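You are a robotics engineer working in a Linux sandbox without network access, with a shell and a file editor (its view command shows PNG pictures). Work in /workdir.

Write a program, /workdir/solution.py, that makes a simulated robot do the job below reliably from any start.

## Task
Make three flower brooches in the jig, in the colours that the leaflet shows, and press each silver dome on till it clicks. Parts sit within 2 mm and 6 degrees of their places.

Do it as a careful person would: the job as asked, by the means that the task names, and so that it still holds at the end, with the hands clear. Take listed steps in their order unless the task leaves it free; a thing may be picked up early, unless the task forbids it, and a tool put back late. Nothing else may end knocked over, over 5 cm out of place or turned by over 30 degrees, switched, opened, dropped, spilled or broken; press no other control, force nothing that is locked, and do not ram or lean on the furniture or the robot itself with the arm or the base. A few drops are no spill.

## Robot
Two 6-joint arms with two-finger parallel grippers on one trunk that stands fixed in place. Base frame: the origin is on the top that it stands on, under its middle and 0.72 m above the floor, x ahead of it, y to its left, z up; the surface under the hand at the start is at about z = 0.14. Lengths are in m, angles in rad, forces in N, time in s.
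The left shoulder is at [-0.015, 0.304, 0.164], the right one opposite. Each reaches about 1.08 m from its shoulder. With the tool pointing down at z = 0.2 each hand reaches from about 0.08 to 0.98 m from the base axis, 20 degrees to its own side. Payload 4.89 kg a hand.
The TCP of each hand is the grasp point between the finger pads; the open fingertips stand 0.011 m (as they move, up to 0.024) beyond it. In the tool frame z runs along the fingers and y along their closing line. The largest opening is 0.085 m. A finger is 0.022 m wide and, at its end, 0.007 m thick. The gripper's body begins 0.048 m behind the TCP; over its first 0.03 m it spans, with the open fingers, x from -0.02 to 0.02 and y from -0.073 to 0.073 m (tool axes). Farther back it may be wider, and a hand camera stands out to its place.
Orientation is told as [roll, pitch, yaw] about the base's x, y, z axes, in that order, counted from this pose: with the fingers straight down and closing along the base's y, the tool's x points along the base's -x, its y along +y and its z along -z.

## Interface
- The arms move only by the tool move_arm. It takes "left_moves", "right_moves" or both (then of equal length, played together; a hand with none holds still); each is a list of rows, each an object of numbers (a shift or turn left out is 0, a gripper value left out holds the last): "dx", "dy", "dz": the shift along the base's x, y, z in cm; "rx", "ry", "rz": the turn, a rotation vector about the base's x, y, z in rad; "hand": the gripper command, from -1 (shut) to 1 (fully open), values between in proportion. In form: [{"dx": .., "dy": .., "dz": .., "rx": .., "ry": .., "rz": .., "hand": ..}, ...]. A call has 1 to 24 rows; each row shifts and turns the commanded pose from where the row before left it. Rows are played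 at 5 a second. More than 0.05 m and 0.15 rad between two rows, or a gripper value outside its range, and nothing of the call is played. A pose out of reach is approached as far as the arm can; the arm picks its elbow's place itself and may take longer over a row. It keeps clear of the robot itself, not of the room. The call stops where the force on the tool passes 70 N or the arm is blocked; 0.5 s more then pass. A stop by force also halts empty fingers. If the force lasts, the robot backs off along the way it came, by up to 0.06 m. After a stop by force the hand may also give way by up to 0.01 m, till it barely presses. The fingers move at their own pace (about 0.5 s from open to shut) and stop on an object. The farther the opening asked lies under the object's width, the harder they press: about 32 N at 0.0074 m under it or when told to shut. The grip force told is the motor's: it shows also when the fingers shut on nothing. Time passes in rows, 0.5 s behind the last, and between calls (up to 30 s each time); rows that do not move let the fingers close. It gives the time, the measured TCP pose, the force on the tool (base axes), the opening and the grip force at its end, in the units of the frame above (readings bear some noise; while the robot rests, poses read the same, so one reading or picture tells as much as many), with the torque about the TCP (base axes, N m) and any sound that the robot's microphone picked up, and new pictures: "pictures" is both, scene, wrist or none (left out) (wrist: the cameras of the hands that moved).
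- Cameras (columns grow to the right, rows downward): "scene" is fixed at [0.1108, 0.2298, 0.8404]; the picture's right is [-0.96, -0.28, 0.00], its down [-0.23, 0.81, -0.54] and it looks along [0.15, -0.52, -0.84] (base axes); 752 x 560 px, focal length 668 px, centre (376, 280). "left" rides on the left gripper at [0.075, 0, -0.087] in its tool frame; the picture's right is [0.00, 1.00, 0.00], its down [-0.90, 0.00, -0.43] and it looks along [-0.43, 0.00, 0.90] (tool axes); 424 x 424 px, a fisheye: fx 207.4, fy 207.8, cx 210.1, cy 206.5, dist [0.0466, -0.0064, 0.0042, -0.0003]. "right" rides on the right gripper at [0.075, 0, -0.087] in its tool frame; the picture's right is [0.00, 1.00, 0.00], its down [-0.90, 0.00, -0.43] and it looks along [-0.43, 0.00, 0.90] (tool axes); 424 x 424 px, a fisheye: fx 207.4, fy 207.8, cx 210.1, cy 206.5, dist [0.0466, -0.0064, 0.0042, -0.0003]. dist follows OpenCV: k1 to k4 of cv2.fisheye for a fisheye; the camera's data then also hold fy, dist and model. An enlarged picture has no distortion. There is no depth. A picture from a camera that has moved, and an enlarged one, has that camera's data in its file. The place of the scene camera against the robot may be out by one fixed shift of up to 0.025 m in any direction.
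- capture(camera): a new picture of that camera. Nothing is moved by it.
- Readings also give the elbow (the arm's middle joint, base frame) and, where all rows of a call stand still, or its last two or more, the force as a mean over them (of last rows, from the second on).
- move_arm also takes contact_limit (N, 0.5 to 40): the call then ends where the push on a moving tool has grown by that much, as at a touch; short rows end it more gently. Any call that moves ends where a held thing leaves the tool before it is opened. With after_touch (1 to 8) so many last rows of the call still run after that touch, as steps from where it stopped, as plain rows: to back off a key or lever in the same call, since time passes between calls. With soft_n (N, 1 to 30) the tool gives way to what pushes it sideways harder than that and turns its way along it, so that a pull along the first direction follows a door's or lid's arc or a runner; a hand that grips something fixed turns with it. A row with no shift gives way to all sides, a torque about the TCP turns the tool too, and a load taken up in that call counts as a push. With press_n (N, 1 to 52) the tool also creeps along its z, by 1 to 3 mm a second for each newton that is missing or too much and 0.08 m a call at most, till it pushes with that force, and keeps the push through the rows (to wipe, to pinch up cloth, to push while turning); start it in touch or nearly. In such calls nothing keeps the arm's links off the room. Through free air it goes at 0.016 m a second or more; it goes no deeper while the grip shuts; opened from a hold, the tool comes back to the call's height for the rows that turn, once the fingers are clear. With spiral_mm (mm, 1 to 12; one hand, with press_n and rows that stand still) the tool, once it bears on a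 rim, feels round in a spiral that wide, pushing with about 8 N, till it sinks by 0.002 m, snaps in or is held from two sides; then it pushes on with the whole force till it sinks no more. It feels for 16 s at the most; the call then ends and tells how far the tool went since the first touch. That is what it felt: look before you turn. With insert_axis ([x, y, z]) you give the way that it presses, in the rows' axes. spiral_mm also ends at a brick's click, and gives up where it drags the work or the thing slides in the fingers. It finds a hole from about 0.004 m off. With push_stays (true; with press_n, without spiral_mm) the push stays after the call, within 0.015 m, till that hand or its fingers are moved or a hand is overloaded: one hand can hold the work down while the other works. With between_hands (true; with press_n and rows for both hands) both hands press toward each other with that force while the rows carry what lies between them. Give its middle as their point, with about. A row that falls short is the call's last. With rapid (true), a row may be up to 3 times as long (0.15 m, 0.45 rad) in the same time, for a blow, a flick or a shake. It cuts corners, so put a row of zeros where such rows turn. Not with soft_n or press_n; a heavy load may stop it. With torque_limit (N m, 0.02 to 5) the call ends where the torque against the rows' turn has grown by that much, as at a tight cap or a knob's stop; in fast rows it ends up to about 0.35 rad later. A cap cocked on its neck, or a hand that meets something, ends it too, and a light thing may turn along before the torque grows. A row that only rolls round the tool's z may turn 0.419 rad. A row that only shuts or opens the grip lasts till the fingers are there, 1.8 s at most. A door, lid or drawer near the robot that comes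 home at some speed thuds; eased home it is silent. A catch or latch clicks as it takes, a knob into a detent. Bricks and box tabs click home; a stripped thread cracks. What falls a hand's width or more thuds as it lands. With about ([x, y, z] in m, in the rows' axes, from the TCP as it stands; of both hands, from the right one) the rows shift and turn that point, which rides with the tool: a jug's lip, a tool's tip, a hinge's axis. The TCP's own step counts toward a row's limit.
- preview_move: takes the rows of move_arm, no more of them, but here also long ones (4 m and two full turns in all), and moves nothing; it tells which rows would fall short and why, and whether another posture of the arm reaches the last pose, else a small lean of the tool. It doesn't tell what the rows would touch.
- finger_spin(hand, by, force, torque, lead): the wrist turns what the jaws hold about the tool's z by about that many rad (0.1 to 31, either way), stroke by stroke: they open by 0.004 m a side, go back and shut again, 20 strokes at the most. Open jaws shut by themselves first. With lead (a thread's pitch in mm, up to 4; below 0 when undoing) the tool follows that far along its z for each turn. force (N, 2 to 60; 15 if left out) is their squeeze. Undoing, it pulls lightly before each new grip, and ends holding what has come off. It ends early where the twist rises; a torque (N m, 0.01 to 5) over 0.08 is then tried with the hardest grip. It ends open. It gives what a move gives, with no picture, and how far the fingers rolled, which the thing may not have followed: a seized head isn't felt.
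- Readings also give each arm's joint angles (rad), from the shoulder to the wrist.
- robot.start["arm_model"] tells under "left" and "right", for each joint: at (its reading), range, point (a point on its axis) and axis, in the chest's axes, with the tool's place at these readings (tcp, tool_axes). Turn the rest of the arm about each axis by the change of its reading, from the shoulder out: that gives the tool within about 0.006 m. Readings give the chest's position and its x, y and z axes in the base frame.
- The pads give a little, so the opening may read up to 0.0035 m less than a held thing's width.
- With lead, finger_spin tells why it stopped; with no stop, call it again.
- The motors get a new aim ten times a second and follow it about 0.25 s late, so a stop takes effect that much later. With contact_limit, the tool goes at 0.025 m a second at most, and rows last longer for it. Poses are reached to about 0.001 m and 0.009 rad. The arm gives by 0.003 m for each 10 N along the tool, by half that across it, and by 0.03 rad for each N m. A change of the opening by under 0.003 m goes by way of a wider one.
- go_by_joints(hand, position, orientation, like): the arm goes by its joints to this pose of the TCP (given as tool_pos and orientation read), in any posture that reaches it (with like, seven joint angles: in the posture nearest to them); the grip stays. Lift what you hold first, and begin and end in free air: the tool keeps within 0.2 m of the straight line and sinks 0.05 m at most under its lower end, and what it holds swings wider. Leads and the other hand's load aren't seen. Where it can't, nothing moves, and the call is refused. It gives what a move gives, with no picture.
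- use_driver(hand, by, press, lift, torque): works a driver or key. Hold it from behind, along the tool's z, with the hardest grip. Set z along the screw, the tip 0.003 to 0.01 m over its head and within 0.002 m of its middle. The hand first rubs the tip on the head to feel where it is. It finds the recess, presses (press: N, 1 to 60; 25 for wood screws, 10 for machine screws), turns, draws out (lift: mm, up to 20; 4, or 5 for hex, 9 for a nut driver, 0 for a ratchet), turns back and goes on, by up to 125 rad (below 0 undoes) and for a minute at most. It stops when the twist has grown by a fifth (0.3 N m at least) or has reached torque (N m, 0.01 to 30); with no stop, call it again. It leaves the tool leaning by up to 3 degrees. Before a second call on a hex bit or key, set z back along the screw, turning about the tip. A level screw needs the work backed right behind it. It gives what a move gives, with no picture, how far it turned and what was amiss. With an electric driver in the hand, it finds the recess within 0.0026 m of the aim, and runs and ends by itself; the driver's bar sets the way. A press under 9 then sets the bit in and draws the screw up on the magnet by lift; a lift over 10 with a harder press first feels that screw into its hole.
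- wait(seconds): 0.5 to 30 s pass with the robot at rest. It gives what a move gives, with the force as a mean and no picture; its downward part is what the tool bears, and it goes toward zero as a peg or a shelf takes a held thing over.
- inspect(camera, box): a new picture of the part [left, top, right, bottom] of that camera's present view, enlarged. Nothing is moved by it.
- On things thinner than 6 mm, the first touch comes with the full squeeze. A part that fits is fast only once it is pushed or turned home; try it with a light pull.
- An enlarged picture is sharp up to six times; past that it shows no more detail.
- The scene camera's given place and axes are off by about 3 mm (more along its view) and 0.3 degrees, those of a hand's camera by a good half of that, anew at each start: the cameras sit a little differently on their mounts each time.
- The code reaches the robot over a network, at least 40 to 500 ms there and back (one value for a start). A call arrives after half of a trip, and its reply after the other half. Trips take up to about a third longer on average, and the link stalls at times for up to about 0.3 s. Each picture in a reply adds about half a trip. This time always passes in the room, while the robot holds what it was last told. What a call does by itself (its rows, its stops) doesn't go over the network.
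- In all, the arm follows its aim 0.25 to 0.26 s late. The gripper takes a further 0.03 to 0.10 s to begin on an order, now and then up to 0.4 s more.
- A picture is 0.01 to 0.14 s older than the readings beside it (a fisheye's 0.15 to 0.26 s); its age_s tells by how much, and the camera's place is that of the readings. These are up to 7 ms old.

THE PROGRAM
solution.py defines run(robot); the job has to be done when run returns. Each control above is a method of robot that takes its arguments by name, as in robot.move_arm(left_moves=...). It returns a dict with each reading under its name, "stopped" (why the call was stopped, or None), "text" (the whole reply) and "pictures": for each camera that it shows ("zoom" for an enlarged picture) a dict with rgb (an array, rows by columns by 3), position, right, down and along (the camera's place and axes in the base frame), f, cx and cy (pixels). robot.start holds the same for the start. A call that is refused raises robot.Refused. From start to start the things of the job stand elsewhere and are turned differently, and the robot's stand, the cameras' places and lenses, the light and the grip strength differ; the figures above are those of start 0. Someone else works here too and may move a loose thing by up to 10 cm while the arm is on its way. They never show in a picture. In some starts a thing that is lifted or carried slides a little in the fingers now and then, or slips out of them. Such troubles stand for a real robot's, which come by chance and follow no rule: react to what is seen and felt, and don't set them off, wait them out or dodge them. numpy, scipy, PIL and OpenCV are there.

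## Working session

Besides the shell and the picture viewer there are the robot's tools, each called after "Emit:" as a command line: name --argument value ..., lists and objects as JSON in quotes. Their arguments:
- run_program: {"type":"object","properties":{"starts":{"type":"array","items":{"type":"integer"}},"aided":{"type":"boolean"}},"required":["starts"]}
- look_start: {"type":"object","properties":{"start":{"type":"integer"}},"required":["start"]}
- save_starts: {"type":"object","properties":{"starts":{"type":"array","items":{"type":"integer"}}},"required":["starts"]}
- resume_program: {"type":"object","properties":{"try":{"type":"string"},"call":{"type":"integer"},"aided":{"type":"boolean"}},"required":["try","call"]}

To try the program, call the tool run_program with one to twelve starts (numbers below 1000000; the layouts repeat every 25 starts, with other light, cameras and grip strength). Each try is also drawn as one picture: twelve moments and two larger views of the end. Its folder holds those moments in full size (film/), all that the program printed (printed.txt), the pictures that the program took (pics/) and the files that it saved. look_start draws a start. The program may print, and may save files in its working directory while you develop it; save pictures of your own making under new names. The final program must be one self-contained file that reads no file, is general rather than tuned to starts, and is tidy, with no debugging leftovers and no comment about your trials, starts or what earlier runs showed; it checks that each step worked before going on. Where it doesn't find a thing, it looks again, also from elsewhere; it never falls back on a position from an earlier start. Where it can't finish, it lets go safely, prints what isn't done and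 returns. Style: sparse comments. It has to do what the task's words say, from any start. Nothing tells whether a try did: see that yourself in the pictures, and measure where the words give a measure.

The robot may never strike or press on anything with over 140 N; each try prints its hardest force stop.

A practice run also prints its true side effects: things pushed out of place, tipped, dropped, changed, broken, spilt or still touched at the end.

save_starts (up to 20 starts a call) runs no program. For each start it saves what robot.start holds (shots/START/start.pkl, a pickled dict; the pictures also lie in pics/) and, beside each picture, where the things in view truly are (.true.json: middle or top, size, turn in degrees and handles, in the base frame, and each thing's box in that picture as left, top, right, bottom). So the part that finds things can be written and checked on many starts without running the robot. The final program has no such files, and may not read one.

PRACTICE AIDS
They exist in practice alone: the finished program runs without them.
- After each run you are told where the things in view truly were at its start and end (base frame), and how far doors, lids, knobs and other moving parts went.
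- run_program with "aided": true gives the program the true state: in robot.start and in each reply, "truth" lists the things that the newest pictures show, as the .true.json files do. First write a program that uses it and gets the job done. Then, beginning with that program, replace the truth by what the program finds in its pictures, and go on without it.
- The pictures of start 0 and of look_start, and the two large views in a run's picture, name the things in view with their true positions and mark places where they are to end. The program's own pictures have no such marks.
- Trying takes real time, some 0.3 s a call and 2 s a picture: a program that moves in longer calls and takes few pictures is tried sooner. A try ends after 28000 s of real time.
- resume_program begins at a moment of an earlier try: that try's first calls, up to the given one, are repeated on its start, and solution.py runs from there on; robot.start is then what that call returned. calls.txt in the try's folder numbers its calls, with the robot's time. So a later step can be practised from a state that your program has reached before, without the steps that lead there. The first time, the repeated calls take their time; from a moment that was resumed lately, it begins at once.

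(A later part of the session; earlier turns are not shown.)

```bash
cd /workdir && cat solution.py
```

```text
"""Make three flower brooches in the jig, using the right arm and its hand camera."""
import math
from contextlib import suppress
from dataclasses import dataclass, field
from functools import partial

import cv2
import numpy as np
from scipy import ndimage
from scipy.optimize import minimize
from scipy.spatial.transform import Rotation

PI = math.pi
FIFTH = 2 * PI / 5
UP = np.array([0., 0., 1.])
LEVEL = np.eye(3)[:2]


@dataclass(frozen=True)
class Kind:
    name: str
    radius: float
    width: float          # between the pads
    tips: float           # fingertips over its underside when gripped
    entry: float          # height of its underside as it meets the pocket or post
    seat: float           # height of its underside in the brooch
    proof: float          # least edge score that counts as seeing it
    colours: tuple = ()
    petal: tuple = ()     # distance from the middle, radius, height


BACK = Kind('back', .012, .006, .011, .016, .010, .51)
LARGE = Kind('large flower', .0256, .048, .001, .041, .0185, .58,
             ('pink', 'orange', 'green'), (.01525, .01035, .0046))
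SMALL = Kind('small flower', .0179, .033, .001, .041, .0268, .61,
             ('red', 'yellow', 'white'), (.01065, .0072, .0044))
DOME = Kind('dome', .009, .0175, .0018, .041, .0345, .44)
KINDS = (BACK, LARGE, SMALL, DOME)
WAIST = .0045             # height of a part's widest place
HUES = {'pink': 330, 'orange': 28, 'green': 145, 'red': 357, 'yellow': 50}

JIG_HALF = np.array([.033, .11])
JIG_TOP = .016
POCKETS = np.array([[.007, y, 0] for y in (-.075, 0, .075)])


@dataclass(eq=False)
class Part:
    kind: Kind
    position: np.ndarray  # middle of its underside
    yaw: float            # direction of a petal
    score: float
    colour: str = ''
    axis: np.ndarray = field(default_factory=UP.copy)
    tried: list = field(default_factory=list)

    @property
    def seen(self):
        return self.score > self.kind.proof

    @property
    def tipped(self):
        return self.axis[2] < (.85 if self.kind is BACK else .98)

    @property
    def mislaid(self):
        return self.axis[2] < .98 or self.position[2] > .005


class Unfinished(Exception):
    pass


def wrap(angle, period=2 * PI):
    return (angle + period / 2) % period - period / 2


def heading(yaw):
    return np.array([math.cos(yaw), math.sin(yaw), 0.])


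def turned(points, yaw):
    return points @ Rotation.from_euler('z', yaw).as_matrix().T


def apart(a, b):
    return np.linalg.norm(np.asarray(a)[..., :2] - np.asarray(b)[..., :2], axis=-1)


def lattice(reach, step, axes=LEVEL):
    ticks = np.arange(-round(reach / step), round(reach / step) + 1) * step
    return np.stack(np.meshgrid(ticks, ticks, indexing='ij'), -1) @ axes


# Outlines are arrays of edge samples, each row a point and its tangent.

def arc(radius, z, centre=(0, 0), middle=0., half=PI, count=36):
    a = middle + half * ((2 * np.arange(count) + 1) / count - 1)
    c, s = np.cos(a), np.sin(a)
    return np.column_stack([centre[0] + radius * c, centre[1] + radius * s, z + 0 * a, -s, c, 0 * a])


def segment(a, b, count):
    a, b = np.array(a, float), np.array(b, float)
    points = a + np.outer(np.arange(count) + .5, b - a) / count
    return np.hstack([points, np.tile((b - a) / math.dist(a, b), (count, 1))])


def rectangle(centre, half, z, step):
    corners = [(*(np.array(centre) + np.multiply(half, s)), z) for s in ((-1, -1), (1, -1), (1, 1), (-1, 1))]
    return np.vstack([segment(a, b, round(math.dist(a, b) / step))
                      for a, b in zip(corners, corners[1:] + corners[:1])])


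def placed(outline, position, yaw=0.):
    return np.hstack([turned(outline[:, :3], yaw) + position, turned(outline[:, 3:], yaw)])


def part_outline(kind, eye, yaw):
    """The edges that a part standing at the origin shows to a camera at `eye`."""
    near = math.atan2(eye[1], eye[0])
    if kind is BACK:
        side = .003 * heading(near + PI / 2)
        lean = round(16 * min(1., math.hypot(*eye[:2]) / eye[2]))
        post = [segment(s * side + .011 * UP, s * side + .029 * UP, lean) for s in (-1, 1) if lean]
        return np.vstack([arc(.01195, .0086, count=48), arc(.0016, .0316, count=12), arc(.003, .0298, count=18),
                          arc(.0119, .0015, middle=near, half=1.2, count=10)] + post)
    if kind is DOME:
        return np.vstack([arc(.0078, .0102, count=44), arc(.0035, .0129, count=20), arc(.0044, .012, count=20),
                          arc(.0059, .0114, middle=near, half=1.8, count=12),
                          arc(.0066, .0104, middle=near, half=1.8, count=12),
                          arc(.0088, .0007, middle=near, half=1.3, count=14)])
    distance, radius, z = kind.petal
    rim = np.vstack([arc(radius, z, distance * heading(a), a, 1.35, 16) for a in yaw + FIFTH * np.arange(5)])
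    # The rim is rounded, so its silhouette runs low on the near side and high on the far side.
    out, ray = np.cross(rim[:, 3:], UP), eye - rim[:, :3]
    slope = np.arctan2(-(out * ray).sum(1), ray[:, 2])[:, None]
    rim[:, :3] += .0055 * (out * (np.cos(slope) - 1) + UP * np.sin(slope))
    return rim


def side_outline(kind, eye):
    """The edges of a back or dome that is seen from the side or from below."""
    near, below = math.atan2(eye[1], eye[0]), -eye[2] / np.linalg.norm(eye)
    slant = math.sqrt(1 - below ** 2) + 1e-6

    def flanks(radius, low, high):
        side, count = radius * heading(near + PI / 2), round(slant * (high - low) / .001)
        return [segment(s * side + low * UP, s * side + high * UP, count) for s in (-1, 1) if count > 0]

    def near_half(radius, z, count):
        return arc(radius, z, middle=near, half=1.55, count=count)

    if kind is BACK:
        front, rear = (.0004, .0084) if below > 0 else (.0084, .0004)
        return np.vstack([arc(.0119, front, count=40), near_half(.0119, rear, 20), *flanks(.0119, .0004, .0084),
                          *flanks(.003, .0084 + .0119 * max(0, below) / slant, .03)])
    if below > .1:
        rings = [arc(.009, 0, count=46), arc(.004, 0, count=24), near_half(.0086, .009, 20)]
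    else:
        steps = (.0078, .0102), (.0066, .0104), (.0059, .0114), (.0035, .0129)
        rings = [near_half(.009, 0, 26)] + [near_half(*step, 12) for step in steps]
    return np.vstack(rings + 2 * flanks(.009, 0, .008))


def fallen_outline(kind, eye, waist, attitude):
    """The edges of a part that is turned any way about its waist."""
    eye = attitude.inv().apply(eye - waist) + WAIST * UP
    from_above = kind.petal or eye[2] > .6 * np.linalg.norm(eye)
    outline = part_outline(kind, eye, 0.) if from_above else side_outline(kind, eye)
    return np.hstack([attitude.apply(outline[:, :3] - WAIST * UP) + waist, attitude.apply(outline[:, 3:])])


def attitudes(kind):
    """For each tilt at which a part may lie, a coarse choice of ways to be turned."""
    tilts = (.1, .3, .55, .8) if kind.petal else (.01, .5, 1.1, 1.6, 2.) + (2.4, 3.1) * (kind is DOME)
    spins = np.arange(6) * FIFTH / 6 if kind.petal else [0.]
    return [[Rotation.from_euler('zyz', [spin - toward, tilt, toward])
             for toward in np.linspace(-PI, PI, round(1 + 20 * math.sin(tilt)), endpoint=False) for spin in spins]
            for tilt in tilts]


def jig_outline():
    tabs = [rectangle((-.0265, y), (.00405, .0151), JIG_TOP, .003) for y in POCKETS[:, 1]]
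    rims = [arc(.0126, JIG_TOP, pocket, count=24) for pocket in POCKETS]
    return np.vstack([rectangle((0, 0), (.0333, .11), JIG_TOP, .008)] + tabs + rims)


def tint(rgb):
    """Log brightness and two log colour ratios, the ratios weighted up against shadows."""
    r, g, b = np.moveaxis(np.log(rgb + 10), -1, 0)
    return np.stack([(r + g + b) / 3, 2 * (r - g), 2 * (g - b)], -1)


def gradients(image):
    return [cv2.Sobel(image, -1, i, 1 - i) / 8 for i in (1, 0)]


def edge_field(rgb, sigma):
    """Edge directions as double-angle vectors, evened out for local contrast."""
    gx, gy = gradients(sigma * tint(cv2.GaussianBlur(rgb, (0, 0), sigma)))
    strength = np.sqrt((gx * gx + gy * gy).sum(2)) + 1e-6
    level = cv2.GaussianBlur(strength, (0, 0), 2.5 * sigma) + strength / 2 + .012
    return np.dstack([(gx * gx - gy * gy).sum(2), 2 * (gx * gy).sum(2)]) / (strength * level)[..., None]


def normals(tangents, balanced):
    """What an edge field holds along these tangents; balanced, they do not answer to mere stripes."""
    angle = 2 * np.arctan2(tangents[:, 1], tangents[:, 0])
    vectors = -np.column_stack([np.cos(angle), np.sin(angle)])
    return (vectors - balanced * vectors.mean(0)) / len(vectors)


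class View:
    """An undistorted picture whose camera pose is corrected by `fix` (shift and turn, camera axes)."""

    def __init__(self, picture, fix=np.zeros(6)):
        self.picture = picture
        self.rgb = np.asarray(picture['rgb'], np.float32)
        self.focal, self.centre = picture['f'], np.array([picture['cx'], picture['cy']])
        self.fields = {}
        self.correct(fix)

    def correct(self, fix):
        axes = np.array([self.picture[name] for name in ('right', 'down', 'along')], float).T
        self.eye = np.array(self.picture['position']) + axes @ fix[:3]
        self.axes = axes @ Rotation.from_rotvec(fix[3:]).as_matrix()

    def project(self, points):
        local = (points - self.eye) @ self.axes
        return self.centre + self.focal * local[..., :2] / np.maximum(local[..., 2:], 1e-3)

    def rays(self, pixels):
        return np.column_stack([(pixels - self.centre) / self.focal, np.ones(len(pixels))]) @ self.axes.T

    def at_height(self, point, z):
        """What lies on the same line of sight as `point`, at another height."""
        return self.eye + (point - self.eye) * (z - self.eye[2]) / (point[2] - self.eye[2])

    def covers(self, points, margin=2):
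        pixels = self.project(points)
        return ((pixels > margin) & (pixels < np.array(self.rgb.shape[1::-1]) - 1 - margin)).all(-1)

    def sample(self, image, points):
        pixels = self.project(points).astype(np.float32)
        return cv2.remap(image, pixels[..., 0], pixels[..., 1], cv2.INTER_LINEAR)

    def support(self, outline, shifts, blur, balanced=False):
        """How well the picture's edges, blurred by `blur` m, bear out an outline at each shift (-1 to 1)."""
        points = outline[:, :3] + shifts.mean(0)
        depth = (points.mean(0) - self.eye) @ self.axes[:, 2]
        sigma = round(2 * float(np.clip(blur * self.focal / depth, 1, 12))) / 2
        if sigma not in self.fields:
            self.fields[sigma] = edge_field(self.rgb, sigma)
        along = self.project(points + 1e-4 * outline[:, 3:]) - self.project(points)
        edges = self.sample(self.fields[sigma], outline[:, :3] + shifts[:, None])
        return np.einsum('spc,pc->s', edges, normals(along, balanced))


def align(view, outline_at, position, reach, yaws, lever, axes=LEVEL):
    """Coarse-to-fine search for the position and yaw at which an outline fits best."""
    for step in (.0008, .0003, .0001) if lever else (.0003, .0001):
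        shifts = lattice(reach, step, axes).reshape(-1, 3)
        scores = np.array([view.support(outline_at(position, yaw), shifts, step) for yaw in yaws])
        i, j = np.unravel_index(scores.argmax(), scores.shape)
        position, yaw = position + shifts[j], yaws[i]
        reach = min(reach, 1.6 * step)
        yaws = yaw + np.linspace(-1, 1, 7) * 1.6 * step / lever if lever else [yaw]
    return position, yaw, float(scores.max())


def fit_part(view, kind, guess, reach, axes=LEVEL):
    def outline_at(position, yaw):
        return placed(part_outline(kind, view.eye - position, yaw), position)

    yaws, lever = (np.arange(12) * FIFTH / 12, kind.petal[0]) if kind.petal else ([0.], 0)
    part = Part(kind, *align(view, outline_at, guess, reach, yaws, lever, axes))
    if kind.petal:
        part.colour = petal_colour(view, part)
    return part


def fit_fallen(views, kind, spots, floor):
    """The pose of a part that lies anyhow on the `floor`, its waist near one of the spots, from views on two sides."""
    def support(waist, attitude, shifts, blur):
        return np.mean([view.support(fallen_outline(kind, view.eye, waist, attitude), shifts, blur, True)
                        for view in views], 0)

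    def cost(x, blur):
        return -support(x[:3] / 1000, Rotation.from_rotvec(x[3:] / 20) * attitude, np.zeros((1, 3)), blur)[0]

    middle, seeds, fits = spots.mean(0), [], []
    for choices in attitudes(kind):
        scores = np.array([support(middle, choice, spots - middle, .0007) for choice in choices])
        seeds += [(choices[i], spots[scores[i].argmax()]) for i in np.argsort(-scores.max(1))[:3]]
    for attitude, waist in seeds:
        x = np.append(1000 * waist, np.zeros(3))
        for blur in (.0007, .0003):
            x = minimize(cost, x, (blur,), 'BFGS', options=dict(eps=.05, gtol=1e-3, maxiter=25)).x
        axes = (Rotation.from_rotvec(x[3:] / 20) * attitude).as_matrix()
        first, _, axis = axes.T
        extremes = x[:3] / 1000 + np.vstack([arc(.9 * kind.radius, 0)[:, :3], .026 * UP * (kind is BACK)]) @ axes.T
        sunken = (floor(extremes) - extremes[:, 2]).max() > .006
        # Seen from below, a dome or back is a plain ring, which other things pass for too easily.
        doubt = {DOME: .1, BACK: 1.}.get(kind, 0.) if axis[2] < -.7 else 0.
        score = -cost(x, blur) - doubt - sunken
        fits.append(Part(kind, x[:3] / 1000 - WAIST * axis, math.atan2(first[1], first[0]), score, axis=axis))
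    part = max(fits, key=lambda fit: fit.score)
    if kind.petal:
        part.colour = petal_colour(views[0], part)
    return part


def fit_jig(view, guess, yaws, reach):
    """With a single yaw, only the position is sought, from the part of the jig that is in view."""
    outline = jig_outline()
    if len(yaws) == 1:
        outline = outline[view.covers(placed(outline, guess, yaws[0])[:, :3], 8)]
    return align(view, lambda position, yaw: placed(outline, position, yaw), guess, reach, yaws,
                 .06 if len(yaws) > 1 else 0)


def petal_colour(view, part):
    """Judged by the most vivid spots, since bright light washes the rest out."""
    angles = (part.yaw + FIFTH * np.arange(5)[:, None] + np.linspace(-.2, .2, 9)).ravel()
    spokes = np.cross(part.axis, [heading(a - PI / 2) for a in angles])
    points = part.position + .006 * part.axis + np.multiply.outer(part.kind.radius * np.linspace(.76, .91, 5), spokes)
    rgb = view.sample(cv2.GaussianBlur(view.rgb, (0, 0), 1), points).reshape(-1, 3)
    vivid = np.median(rgb[np.argsort(np.ptp(rgb, axis=1))[-len(rgb) // 5:]], 0)
    red, green, blue = vivid / (vivid.max() + 20)
    if 'white' in part.kind.colours and min(red, green) - blue < .17 and red - max(green, blue) < .35:
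        return 'white'
    hue = cv2.cvtColor(vivid[None, None] / 255, cv2.COLOR_RGB2HSV)[0, 0, 0]
    return min((c for c in part.kind.colours if c in HUES), key=lambda c: abs(wrap(hue - HUES[c], 360)))
< truncated lines 335-888 >
...ximum(.12 - self.space[cell_of(spots)], 0)
                + 10 * np.maximum(-self.space[cell_of(overhang)], 0)
                + 50 * np.maximum(UPRIGHT_REACH + .022 - reach, 0))
        if pitch < -.4:
            camera = spots - .13 * outward
            cost += 10 * np.maximum(.04 - self.room(camera), 0)
        return spots[cost.argmin()], yaws[cost.argmin()]


class Job:
    def __init__(self, robot):
        self.arm = Arm(robot)
        self.bench = Bench(self.arm)
        self.design = None
        self.clicks = [False for _ in POCKETS]
        self.askew = [[] for _ in POCKETS]

    def prepare(self):
        self.arm.park_left()
        self.arm.rise(.28)
        self.bench.survey(TILES)
        if not self.bench.find_jig():
            self.bench.survey(MORE_TILES)
            if not self.bench.find_jig():
                raise Unfinished('the jig was not found')
        self.design = self.read_leaflet()

    def read_leaflet(self):
        arm = self.arm
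        for ahead, aside in ((.42, -.05), (.44, -.16), (.42, .08), (.38, -.3), (.38, .22)):
            arm.go([ahead, self.bench.jig[1] + aside, .2], 0., -.75)
            wide = arm.look(arm.position + [.16, 0, -.14], .2)
            for corners in panels(wide):
                middle = corners.mean(0)
                around = middle + .7 * np.ptp(corners, axis=0).max() * arc(1, 0)[:, :2]
                close = arm.look_at(wide.eye + .3 * wide.rays(around))
                for score, flowers in (read_panel(close, c) for c in panels(close)):
                    if score > .6 and len({part.colour for pair in flowers for part in pair.values()}) == 6:
                        return flowers
        raise Unfinished('the leaflet could not be read')

    def wanted(self, kind, index):
        """Colour and yaw that the leaflet shows for a flower."""
        shown = self.design[index].get(kind)
        return (shown.colour, shown.yaw + self.bench.jig_yaw) if shown else ('', 0.)

    def locate(self, kind, index):
        bench, colour = self.bench, self.wanted(kind, index)[0]
        for tile in (*MORE_TILES, *TILES, None):
            known = [part for part in bench.parts
                     if part.kind is kind and part.colour == colour and len(part.tried) < 8]
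            if known:
                return min(known, key=lambda part: apart(part.position, bench.pocket(index)) - part.mislaid)
            if tile:
                bench.survey([tile])
        raise Unfinished(f'no {colour} {kind.name} was found'.replace('  ', ' '))

    def pick_up(self, part):
        """Take a part after a close look; False if it has to be tried again."""
        arm, bench = self.arm, self.bench
        way = next((way for way in bench.grasps(part)[:40] if arm.reaches(grasp_on(part, *way))), None)
        if way is None:
            bench.forget(part)
            return False
        grasp = grasp_on(part, *way)
        hemmed_in = bench.space[cell_of(part.position)] < .11
        arm.grip(grasp.width + .016)
        arm.go(grasp.raised(.13 if hemmed_in else .06), grasp.yaw, grasp.pitch)
        if hemmed_in and not arm.go(grasp.raised(.06), grasp.yaw, grasp.pitch, step=.004, contact_limit=5):
            part.tried.append(grasp)
            arm.rise(.16)
            return False
        if not part.mislaid:
            sight = fit_part(arm.look(part.position, .045), part.kind, part.position, .012)
            if not sight.seen:
                bench.forget(part)
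                arm.rise(.16)
                bench.scan(part.position, .2)
                return False
            turn = wrap(sight.yaw - part.yaw, FIFTH) if part.kind.petal else 0.
            changed = apart(sight.position, part.position) > .007 or abs(turn) > .1 or sight.colour != part.colour
            part.position, part.yaw, part.colour = sight.position, sight.yaw, sight.colour
            if changed:
                arm.rise(.16 if hemmed_in else .09)
                return False
            grasp = grasp_on(part, way[0] + turn, *way[1:])
        part.tried.append(grasp)
        if not self.seize(part, grasp):
            arm.rise(.16 if hemmed_in or part.mislaid else .09)
            if part.mislaid:
                bench.find_fallen(part, part.position)
            return False
        bench.forget(part)
        arm.go(grasp.raised(CARRY - part.position[2] + .025 * part.tipped), grasp.yaw, grasp.pitch, step=.02)
        if hemmed_in and not grasp.pitch:
            arm.go(bench.open_spot(part.position, 0)[0] + arm.position[2] * UP, grasp.yaw, step=.03)
        return True

    def seize(self, part, grasp):
        """Lower the open fingers round a part, shut them and see how it lies between them."""
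        arm, pose = self.arm, (grasp.yaw, grasp.pitch)
        heights = (.03, .008 if part.tipped else .003)
        if not all(arm.go(grasp.raised(height), *pose, step=.004, contact_limit=5) for height in heights):
            return False
        arm.settle(grasp.position, *pose, within=.0009, level=.0004, contact_limit=6)
        if arm.position[2] > grasp.position[2] + .003:
            return False
        for _ in range(3):    # too low, the fingertips would strike the table as they shut
            if arm.position[2] < grasp.position[2] - .0005:
                arm.shift(grasp.position[2] - arm.position[2])
        arm.grip(grasp.width - .009)
        if abs(arm.opening - grasp.width) > .003:
            arm.grip(grasp.width + .016)
            return False
        sight = fit_part(arm.look(part.position + .008 * UP, part.kind.radius + .016), part.kind, part.position, .003)
        if sight.score < .5 or part.tipped:
            sight = part
        offset = arm.axes.T @ (sight.position - arm.position)
        if not part.kind.petal:
            offset[1] = 0
        arm.hold = Hold(part, grasp, offset, arm.axes.T @ part.axis, sight.yaw - arm.yaw, arm.opening)
        return True

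    def set_down(self):
        """Stand the held part on a bare place, where an upright hand can take it."""
        arm, hold = self.arm, self.arm.hold
        pitch = righting(hold.axis)[0] if hold.part.tipped else hold.grasp.pitch
        spot, yaw = self.bench.open_spot(arm.load, .07, pitch)
        goal = spot - frame(yaw, pitch) @ hold.offset
        arm.go(goal + max(CARRY, arm.load[2]) * UP, yaw, pitch, step=.03)
        arm.go(goal + .012 * UP, yaw, pitch, step=.006, contact_limit=4)
        arm.shift(goal[2] - .003 - arm.position[2], step=.0015, contact_limit=3)
        part = Part(hold.part.kind, arm.load * [1, 1, 0], arm.yaw + hold.turn, 1, hold.part.colour)
        self.bench.parts.append(part)
        arm.let_go(.012)
        arm.rise(goal[2] + .06)
        if hold.part.mislaid:
            part.tried = hold.part.tried
            self.bench.find_fallen(part, spot)

    def sight_jig(self, view):
        """How far a close view puts the jig from its known place, and how sure that is."""
        position, _, score = fit_jig(view, self.bench.jig, [self.bench.jig_yaw], .003)
        return (position - self.bench.jig) * (score > .4), score

    def track(self, view):
        """Allow for a part that has slid down in the fingers; a back is too well hidden by them."""
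        arm, hold = self.arm, self.arm.hold
        if hold.part.kind is not BACK:
            sight = fit_part(view, hold.part.kind, arm.load - .001 * UP, .005, np.array([arm.axes[:, 1], UP]))
            if sight.score > .42:
                hold.offset, hold.turn = arm.axes.T @ (sight.position - arm.position), sight.yaw - arm.yaw

    def fit(self, index):
        """Lower the held part into its pocket or onto its post; False if it would not go."""
        arm, hold, kind = self.arm, self.arm.hold, self.arm.hold.part.kind
        target, square = self.bench.pocket(index), wrap(self.bench.jig_yaw, PI)

        def pose(height):
            yaw = square + (wrap(self.wanted(kind, index)[1] - hold.turn - square, FIFTH) if kind.petal else 0)
            return target + height * UP - frame(yaw) @ hold.offset, yaw

        def lower(height, force=6):
            return arm.shift(height - arm.load[2], step=.001, contact_limit=force)

        arm.go(*pose(CARRY), step=.03)
        arm.go(*pose(kind.entry + .009))
        view = arm.look(arm.load - .012 * heading(arm.yaw), .05)
        shift, score = self.sight_jig(view)
        if score < .25:
            arm.rise(pose(CARRY)[0][2])
            return False
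        target += shift
        self.track(view)
        arm.go(*pose(kind.entry + .002), step=.001, contact_limit=4)
        arm.clicked = False
        misses = []
        while len(misses) < 18:
            height = arm.load[2] + (.0015 if misses else 0)
            goal, yaw = pose(height)
            arm.settle(goal + next_aim(misses, kind.entry), yaw, contact_limit=4)
            if lower(min(height, kind.entry) - .004) or arm.load[2] < kind.entry - .0025:
                break
            misses.append(arm.load - target)
        if kind is DOME:
            for force in (13, 25):
                if not arm.clicked and arm.load[2] < kind.entry:
                    lower(kind.seat - .008, force)
            self.clicks[index] = arm.clicked
        else:
            lower(kind.seat - .003)
        if arm.load[2] > kind.entry - .0015:
            arm.rise(pose(CARRY)[0][2])
            return False
        arm.shift(.002 if kind is DOME else .0005)
        if kind is not DOME:
            goal, yaw = pose(arm.load[2])
            arm.settle(goal + next_aim(misses, kind.entry), yaw, within=.0008, contact_limit=4)
        arm.let_go()
        return True

    def press(self, index):
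        """Press a dome home with the shut fingertips."""
        arm, pocket = self.arm, self.bench.pocket(index)
        arm.grip(0)
        arm.go(pocket + (.058 + tip_length(0)) * UP)
        arm.settle(pocket + (.054 + tip_length(0)) * UP, arm.yaw, contact_limit=4)
        arm.clicked = False
        arm.shift(-.018, step=.001, contact_limit=25)
        self.clicks[index] = arm.clicked
        arm.rise(.1)

    def examine(self, index, again=True):
        """Look at a pocket from above; the view and the pocket's middle in it."""
        arm, pocket, square = self.arm, self.bench.pocket(index), wrap(self.bench.jig_yaw, PI)
        arm.rise(.09)
        arm.go(pocket + .03 * heading(square) + .1 * UP, square)
        view = arm.look(pocket + .025 * UP, .045)
        shift, score = self.sight_jig(view)
        if score < .5 and again:
            self.bench.follow_jig()
            return self.examine(index, False)
        return view, pocket + shift

    def straighten(self, part, error):
        arm = self.arm
        yaw = wrap(part.yaw + PI / 2 - error / 2, FIFTH / 2) + error / 2
        grasp = grasp_on(part, yaw)
        arm.grip(grasp.width + .012)
        arm.go(grasp.raised(.04), yaw)
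        if self.seize(part, grasp):
            arm.go(part.position - frame(yaw - error) @ arm.hold.offset, yaw - error)
            arm.let_go()

    def sits(self, kind, index):
        """Whether a part is in its brooch; on the way, set right what is askew or loose."""
        for last in (False, False, False, True):
            view, pocket = self.examine(index)
            part = fit_part(view, kind, pocket + kind.seat * UP, .004)
            if not part.seen or apart(part.position, pocket) > .0025 or part.colour != self.wanted(kind, index)[0]:
                return False
            flowers = [fit_part(view, flower, pocket + flower.seat * UP, .003)
                       for flower in (LARGE, SMALL) if flower.seat <= kind.seat]
            errors = [(flower, wrap(flower.yaw - self.wanted(flower.kind, index)[1], FIFTH)) for flower in flowers]
            self.askew[index] = [(flower, error) for flower, error in errors if abs(error) > math.radians(3.5)]
            loose = kind is DOME and not self.clicks[index]
            if last or not (self.askew[index] or loose):
                return True
            if self.askew[index]:
                self.straighten(*self.askew[index][0])
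            else:
                self.press(index)

    def recheck(self, index):
        """Make sure of the jig and of a brooch's top part."""
        stack = self.bench.stacks[index]
        if not stack:
            self.examine(index)
        elif not self.sits(stack[-1].kind, index):
            self.bench.find_fallen(stack.pop(), self.bench.pocket(index))

    def add(self, kind, index):
        """One try at adding the next part to a brooch."""
        arm, bench = self.arm, self.bench
        part = self.locate(kind, index)
        try:
            if not self.pick_up(part):
                return
            if arm.hold.grasp.pitch or part.mislaid:
                self.set_down()
                return
            if not self.fit(index):
                self.set_down()
                self.recheck(index)
                return
        except Lost:
            arm.let_go(.02)
        place = arm.position
        if apart(place, bench.pocket(index)) < .03 and self.sits(kind, index):
            bench.stacks[index].append(Part(kind, bench.pocket(index) + kind.seat * UP, 0., 1., part.colour))
        else:
            bench.find_fallen(part, place)

    def build(self, index, height):
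        stack, tries = self.bench.stacks[index], 0
        while len(stack) < height:
            tries += 1
            if tries > 20:
                raise Unfinished(f'its {KINDS[len(stack)].name} could not be fitted')
            try:
                self.add(KINDS[len(stack)], index)
            except (Lost, Blocked):
                self.withdraw()

    def verify(self, index):
        self.recheck(index)
        self.build(index, len(KINDS))
        if not self.clicks[index]:
            raise Unfinished('its dome did not click home')
        if self.askew[index]:
            raise Unfinished('a flower is askew')

    def assemble(self):
        steps = [partial(self.build, height=layer + 1) for layer in range(len(KINDS))] + [self.verify]
        brooches = list(range(len(POCKETS)))
        for step in steps:
            for index in brooches.copy():
                try:
                    step(index)
                except Unfinished as reason:
                    print(f'Brooch {index + 1} is not done: {reason}.')
                    brooches.remove(index)

    def withdraw(self):
        """Put down whatever is held and raise the hand clear."""
        arm = self.arm
        with suppress(Lost, Blocked):
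            if arm.hold:
                arm.rise(arm.position[2] + CARRY - arm.load[2])
                self.set_down()
        with suppress(Blocked):
            arm.let_go(.012)
            arm.rise(.22)


def run(robot):
    job = Job(robot)
    try:
        job.prepare()
        job.assemble()
    except (Unfinished, Lost, Blocked, robot.Refused) as reason:
        print(f'The brooches are not done: {reason}.')
    with suppress(robot.Refused):
        job.withdraw()
```

View /workdir/v/a.png

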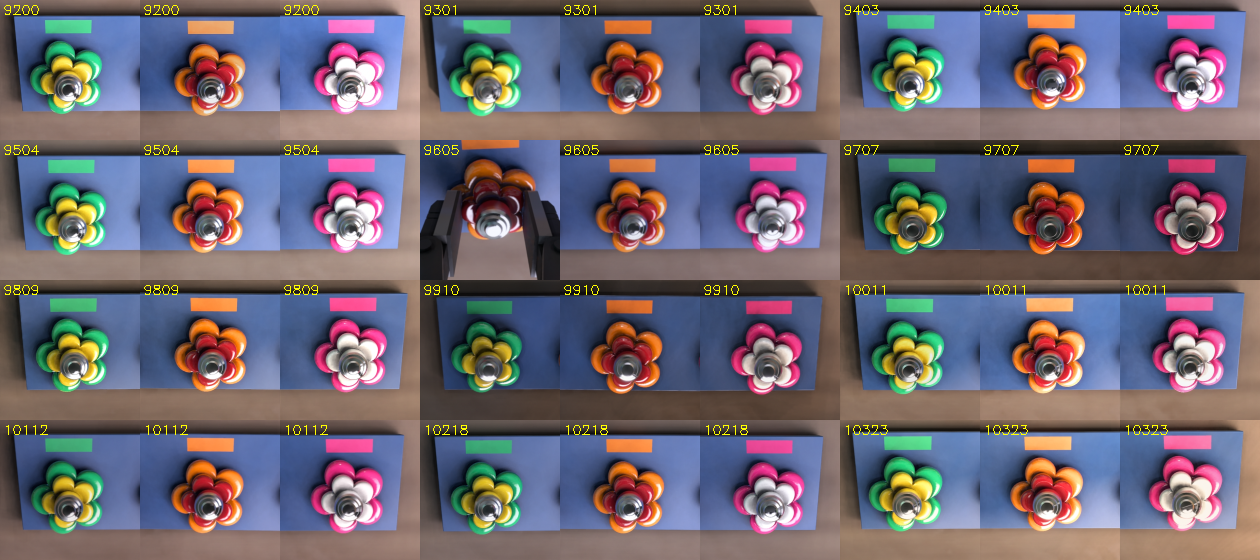

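```bash
cd /workdir && sed -n 335,620p solution.py
```

```text
def upright_shapes():
    return [arc(.012, 0, count=90), arc(.008, 0, count=60)] + [
        part_outline(kind, UP, yaw) for kind in (LARGE, SMALL) for yaw in np.arange(9) * FIFTH / 9]


def candidates(view, centre, half, shapes, least):
    """Places at the height of `centre` where a wide view shows one of the shapes, best first."""
    step, size = .001, 41
    points = lattice(half, step) + centre
    inside = view.covers(points, 5)
    edges = edge_field(view.sample(view.rgb, points), 1.2) * inside[..., None]
    best = 0
    for shape in shapes:
        kernel = np.zeros((2 * size + 1, 2 * size + 1, 2), np.float32)
        i, j = (np.round(shape[:, :2] / step).astype(int) + size).T
        np.add.at(kernel, (i, j), normals(shape[:, [4, 3]], True))
        best = np.maximum(best, sum(cv2.filter2D(edges[..., c], -1, kernel[..., c], borderType=cv2.BORDER_CONSTANT)
                                    for c in (0, 1)))
    peaks = (best == ndimage.maximum_filter(best, 35)) & (best > least) & inside
    return points[peaks][np.argsort(-best[peaks])]


def calibrate(views, position, yaw):
    """Fit the hand camera's mounting error and the jig's pose to views from several sides."""
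    outline, still = jig_outline(), np.zeros((1, 3))
    scale = np.array([.001, .001, .01] + [.001] * 3 + [.007] * 3)

    def cost(x, blur):
        x = x * scale
        jig = placed(outline, position + [x[0], x[1], 0], yaw + x[2])
        for view in views:
            view.correct(x[3:])
        return -np.mean([view.support(jig, still, blur)[0] for view in views])

    x = np.zeros(9)
    for blur in (.003, .0014, .0005):
        x = minimize(cost, x, (blur,), 'BFGS', options=dict(eps=.02, gtol=1e-4, maxiter=60)).x
    score, x = -cost(x, blur), x * scale
    return x[3:], position + [x[0], x[1], 0], yaw + x[2], score


def panels(view):
    """Corners of the dark oblongs on paper: the leaflet's drawings of the jig."""
    brightness = tint(cv2.GaussianBlur(view.rgb, (0, 0), 1))[..., 0]
    paper = ndimage.grey_closing(cv2.medianBlur(brightness, 5), int(.17 * view.focal))
    dark = ndimage.binary_opening(paper - brightness > .35, np.ones((int(view.focal / 90) | 1,) * 2))
    found = []
    for contour in cv2.findContours(dark.astype(np.uint8), cv2.RETR_LIST, cv2.CHAIN_APPROX_NONE)[0]:
        hull = cv2.convexHull(contour)
        corners = cv2.approxPolyDP(hull, .025 * cv2.arcLength(hull, True), True)[:, 0].astype(np.float32)
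        if len(corners) != 4 or cv2.contourArea(contour) < .8 * cv2.contourArea(hull):
            continue
        sides = np.linalg.norm(corners - np.roll(corners, -1, 0), axis=1)
        if sides[0] < sides[1]:
            corners, sides = np.roll(corners, 1, 0), np.roll(sides, 1)
        if sides[0] > .15 * view.focal and 2 < sides[::2].sum() / sides[1::2].sum() < 6:
            found.append(corners)
    return found


def read_panel(view, corners):
    """The flowers of a drawing from above, in the jig's frame: a large and a small one for each pocket."""
    size, height, per_metre = (520, 220), 10., 2000
    target = np.array([(-1, -1), (1, -1), (1, 1), (-1, 1)]) * JIG_HALF[::-1] * per_metre + np.divide(size, 2)
    readings = []
    for ordered in (corners, np.roll(corners, 2, 0)):
        warp = cv2.getPerspectiveTransform(ordered, np.float32(target))
        flat = cv2.warpPerspective(view.rgb, warp, size, borderMode=cv2.BORDER_REPLICATE)
        paper = np.median(flat[np.r_[:30, -30:0]], (0, 1))
        sheet = View(dict(rgb=flat * 220 / (paper + 1), position=height * UP, right=(0, 1, 0), down=(1, 0, 0),
                          along=-UP, f=per_metre * height, cx=size[0] / 2, cy=size[1] / 2))
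        position, yaw, _ = fit_jig(sheet, np.zeros(3), [-.01, 0., .01], .002)
        flowers = [{kind: fit_part(sheet, kind, position + turned(pocket, yaw), .002) for kind in (LARGE, SMALL)}
                   for pocket in POCKETS]
        for part in (part for pair in flowers for part in pair.values()):
            part.yaw -= yaw
        readings.append((np.mean([part.score for pair in flowers for part in pair.values()]), flowers))
    return max(readings, key=lambda reading: reading[0])


DOWN = np.diag([-1., 1., -1.])
UPRIGHT_REACH = .268      # nearer to its base than this, the arm has to lean the hand
HAND_LENGTH = .245        # from the TCP to the wrist
LOW_REACH = .54           # farther ahead, a hand that hovers low would brush the leaflets
LEANS = (0, 15, 25, 35, 45, 52)
FLAT_LEANS = (60, 67)     # a last resort for a part that lies against the arm's base
CARRY = .055              # clears the posts and domes in the jig
CELL = .002
MAP = lattice(.6, CELL) + [.3, -.25, 0]
TILES = ((.43, -.25), (.43, .02), (.16, 0), (.16, -.27), (.17, -.55), (.43, -.52))
MORE_TILES = ((.08, -.1), (.3, -.4), (.32, -.65), (.5, -.4), (.5, -.12), (.32, .1), (.3, -.14))
HAND = np.vstack([[(x, y, z) for x in (-.02, .02) for y in (-.068, .068) for z in (-.048, -.078)],
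                  [(.098, y, -.087) for y in (-.02, .02)]] + [arc(.052, z, count=12)[:, :3] for z in (-.08, -.13)])


class Lost(Exception):
    """The part is no longer between the fingers."""


class Blocked(Exception):
    """The hand met something in what should have been free air."""


def frame(yaw, pitch=0., roll=0.):
    return Rotation.from_euler('xyz', [roll, pitch, yaw]).as_matrix() @ DOWN


def tip_length(opening):
    """How far the fingertips stand beyond the TCP; they swing on arcs."""
    return math.sqrt(.05715 ** 2 - (opening / 2 - .006) ** 2) - .033


def cell_of(points):
    index = np.round((np.asarray(points)[..., :2] - MAP[0, 0, :2]) / CELL).astype(int)
    return tuple(np.moveaxis(np.clip(index, 0, len(MAP) - 1), -1, 0))


def next_aim(misses, rim, play=.0007, chamfer=.0022):
    """The likeliest place of a hole, given where a part has met its rim: the nearer it was, the deeper it sank."""
    spots = lattice(5 * play, play / 3).reshape(-1, 3)
    odds = np.exp(-(apart(spots, (0, 0)) / (2.5 * play)) ** 2)
    rims = [np.full(len(spots), rim)]
    for miss in misses:
        odds *= 1 - .9 * np.exp(-(apart(spots, miss) / play) ** 2)
        rims.append(miss[2] + np.maximum(chamfer - apart(spots, miss), 0))
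    odds /= (1 + ((rims - np.mean(rims, 0)) / .0004) ** 2).prod(0)
    return spots[odds.argmax()]


@dataclass
class Grasp:
    position: np.ndarray
    yaw: float
    pitch: float
    width: float

    def raised(self, height):
        """A leaning hand rises outward, where it has room."""
        return self.position + height * (UP + .85 * math.tan(self.pitch) * heading(self.yaw))


@dataclass
class Hold:
    part: Part
    grasp: Grasp
    offset: np.ndarray    # of the part, in the tool's frame
    axis: np.ndarray      # likewise
    turn: float           # of the part against the tool
    width: float


def grasp_on(part, yaw, pitch=0., inset=0.):
    """An upright hand takes a flower along a petal, a leaning one across the widest petals beyond `inset`."""
    kind, ahead, side = part.kind, heading(yaw), heading(yaw + PI / 2)
    centre, width = part.position + kind.tips * part.axis, kind.width
    if part.tipped:
        centre, width = part.position + WAIST * part.axis, width if kind.petal else 2 * kind.radius
        centre[2] = max(centre[2] - .007, .001)
    elif kind.petal:
        petals = np.array([kind.petal[0] * heading(part.yaw + i * FIFTH) for i in range(5)])
        if inset:
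            petals = petals[petals @ ahead > inset]
        left, right = petals[np.argmax(petals @ side)], petals[np.argmin(petals @ side)]
        width = (left - right) @ side + 2 * kind.petal[1]
        centre = centre + ((left + right) / 2 if pitch else side * ((left + right) @ side) / 2)
    else:
        centre = centre + inset * ahead
    if pitch:
        centre = centre + .004 * math.tan(PI / 4 - pitch) * ahead
    lowest_corner = [-.011 if pitch else 0, 0, tip_length(width)]
    return Grasp(centre - frame(yaw, pitch) @ lowest_corner, yaw, pitch, width)


def righting(axis):
    """The hand's pitch that best stands up a part with this axis in the tool's frame, and the tilt then left."""
    pitch = float(np.clip(math.atan2(axis[0], -axis[2]), -.75, .95))
    return pitch, math.acos(min(1., (frame(0, pitch) @ axis)[2]))


class Arm:
    def __init__(self, robot):
        self.robot, self.reply = robot, robot.start
        chest = np.array(robot.start['chest axes']).T
        first_joint = robot.start['chest position'] + chest @ robot.start['arm_model']['right']['point'][0]
        self.base = first_joint * [1, 1, 0]
        self.lens = robot.start['pictures']['right']
        self.mount = self.axes.T @ (self.lens['position'] - self.position)
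        self.mount_axes = self.axes.T @ np.array([self.lens[name] for name in ('right', 'down', 'along')]).T
        self.fix = np.zeros(6)
        self.hold = None
        self.clicked = False

    @property
    def position(self):
        return np.array(self.reply['right_tool_pos'])

    @property
    def yaw(self):
        return self.reply['right_orientation'][2]

    @property
    def pitch(self):
        return self.reply['right_orientation'][1]

    @property
    def axes(self):
        return frame(*self.reply['right_orientation'][::-1])

    @property
    def opening(self):
        return self.reply['right_grip_width']

    @property
    def load(self):
        """Where the underside of the held part is."""
        return self.position + self.axes @ self.hold.offset

    def bearing(self, point):
        return math.atan2(point[1] - self.base[1], point[0] - self.base[0])

    def play(self, **arguments):
        """Play rows and tell whether they were stopped short."""
        self.reply = self.robot.move_arm(**arguments)
        self.clicked |= 'snap' in self.reply['text']
        if self.hold and self.opening < self.hold.width - .003:
            self.hold = None
            raise Lost('a part slipped out')
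        if 'passed its limit' in (self.reply['stopped'] or ''):
            raise Blocked('the hand met something')
        return self.reply['stopped']

    def park_left(self):
        shift = 100 * (np.array([.4, .45, .32]) - self.reply['left_tool_pos'])
        count = math.ceil(np.linalg.norm(shift) / 4)
        self.play(left_moves=[dict(zip(('dx', 'dy', 'dz'), (shift / count).tolist()))] * count)

    def rows(self, poses):
        rows, (position, axes) = [], (self.position, self.axes)
        for next_position, next_axes in poses:
            change = [*(100 * (next_position - position)), *Rotation.from_matrix(next_axes @ axes.T).as_rotvec()]
            rows.append(dict(zip(('dx', 'dy', 'dz', 'rx', 'ry', 'rz'), map(float, change))))
            position, axes = next_position, next_axes
        return rows

    def path(self, goal, yaw, pitch, step):
        """A straight line, bent round the arm's base and turning within the wrist's range."""
        ends = [[*point, self.bearing(point) + wrap(turn - self.bearing(point) + .4) - .4, lean,
                 min(apart(point, self.base), .3)]
                for point, turn, lean in ((self.position, self.yaw, self.pitch), (goal, yaw, pitch))]
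        way = np.linspace(*ends, 100)
        outward = (way[:, :3] - self.base) * [1, 1, 0]
        way[:, :3] += outward * np.maximum(way[:, 5] / np.linalg.norm(outward, axis=1) - 1, 0)[:, None]
        change = np.diff(way, axis=0)
        effort = np.maximum(np.linalg.norm(change[:, :3], axis=1) / step, np.hypot(*change[:, 3:5].T) / .125)
        effort = np.append(0, np.cumsum(effort + 1e-9))
        marks = np.linspace(0, effort[-1], math.ceil(effort[-1]) + 1)[1:]
        way = np.column_stack([np.interp(marks, effort, column) for column in way.T])
        return [(row[:3], frame(*row[3:5])) for row in way]

    def go(self, goal, yaw=None, pitch=0., step=.04, **limits):
        """Move the TCP; False if it met something on the way."""
        yaw = self.yaw if yaw is None else yaw
        for _ in range(8):
            rows = self.rows(self.path(np.array(goal, float), yaw, pitch, step))
            stopped = self.play(right_moves=rows[:24], **limits)
            if stopped and 'left the tool' not in stopped:
                return False
            if not stopped and len(rows) <= 24:
                break
        return True

    def settle(self, goal, yaw, pitch=0., within=.0005, level=.0007, **limits):
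        for _ in range(5):
            if apart(goal, self.position) < within and abs(goal[2] - self.position[2]) < level:
                break
            if not self.go(goal, yaw, pitch, **limits):
                return False
        return True

    def shift(self, height, step=.02, **limits):
        """Move straight up or down; False if it met something."""
        count = max(1, math.ceil(abs(height) / step))
        return not any(self.play(right_moves=[dict(dz=100 * height / count)] * min(24, count - i), **limits)
                       for i in range(0, count, 24))
```

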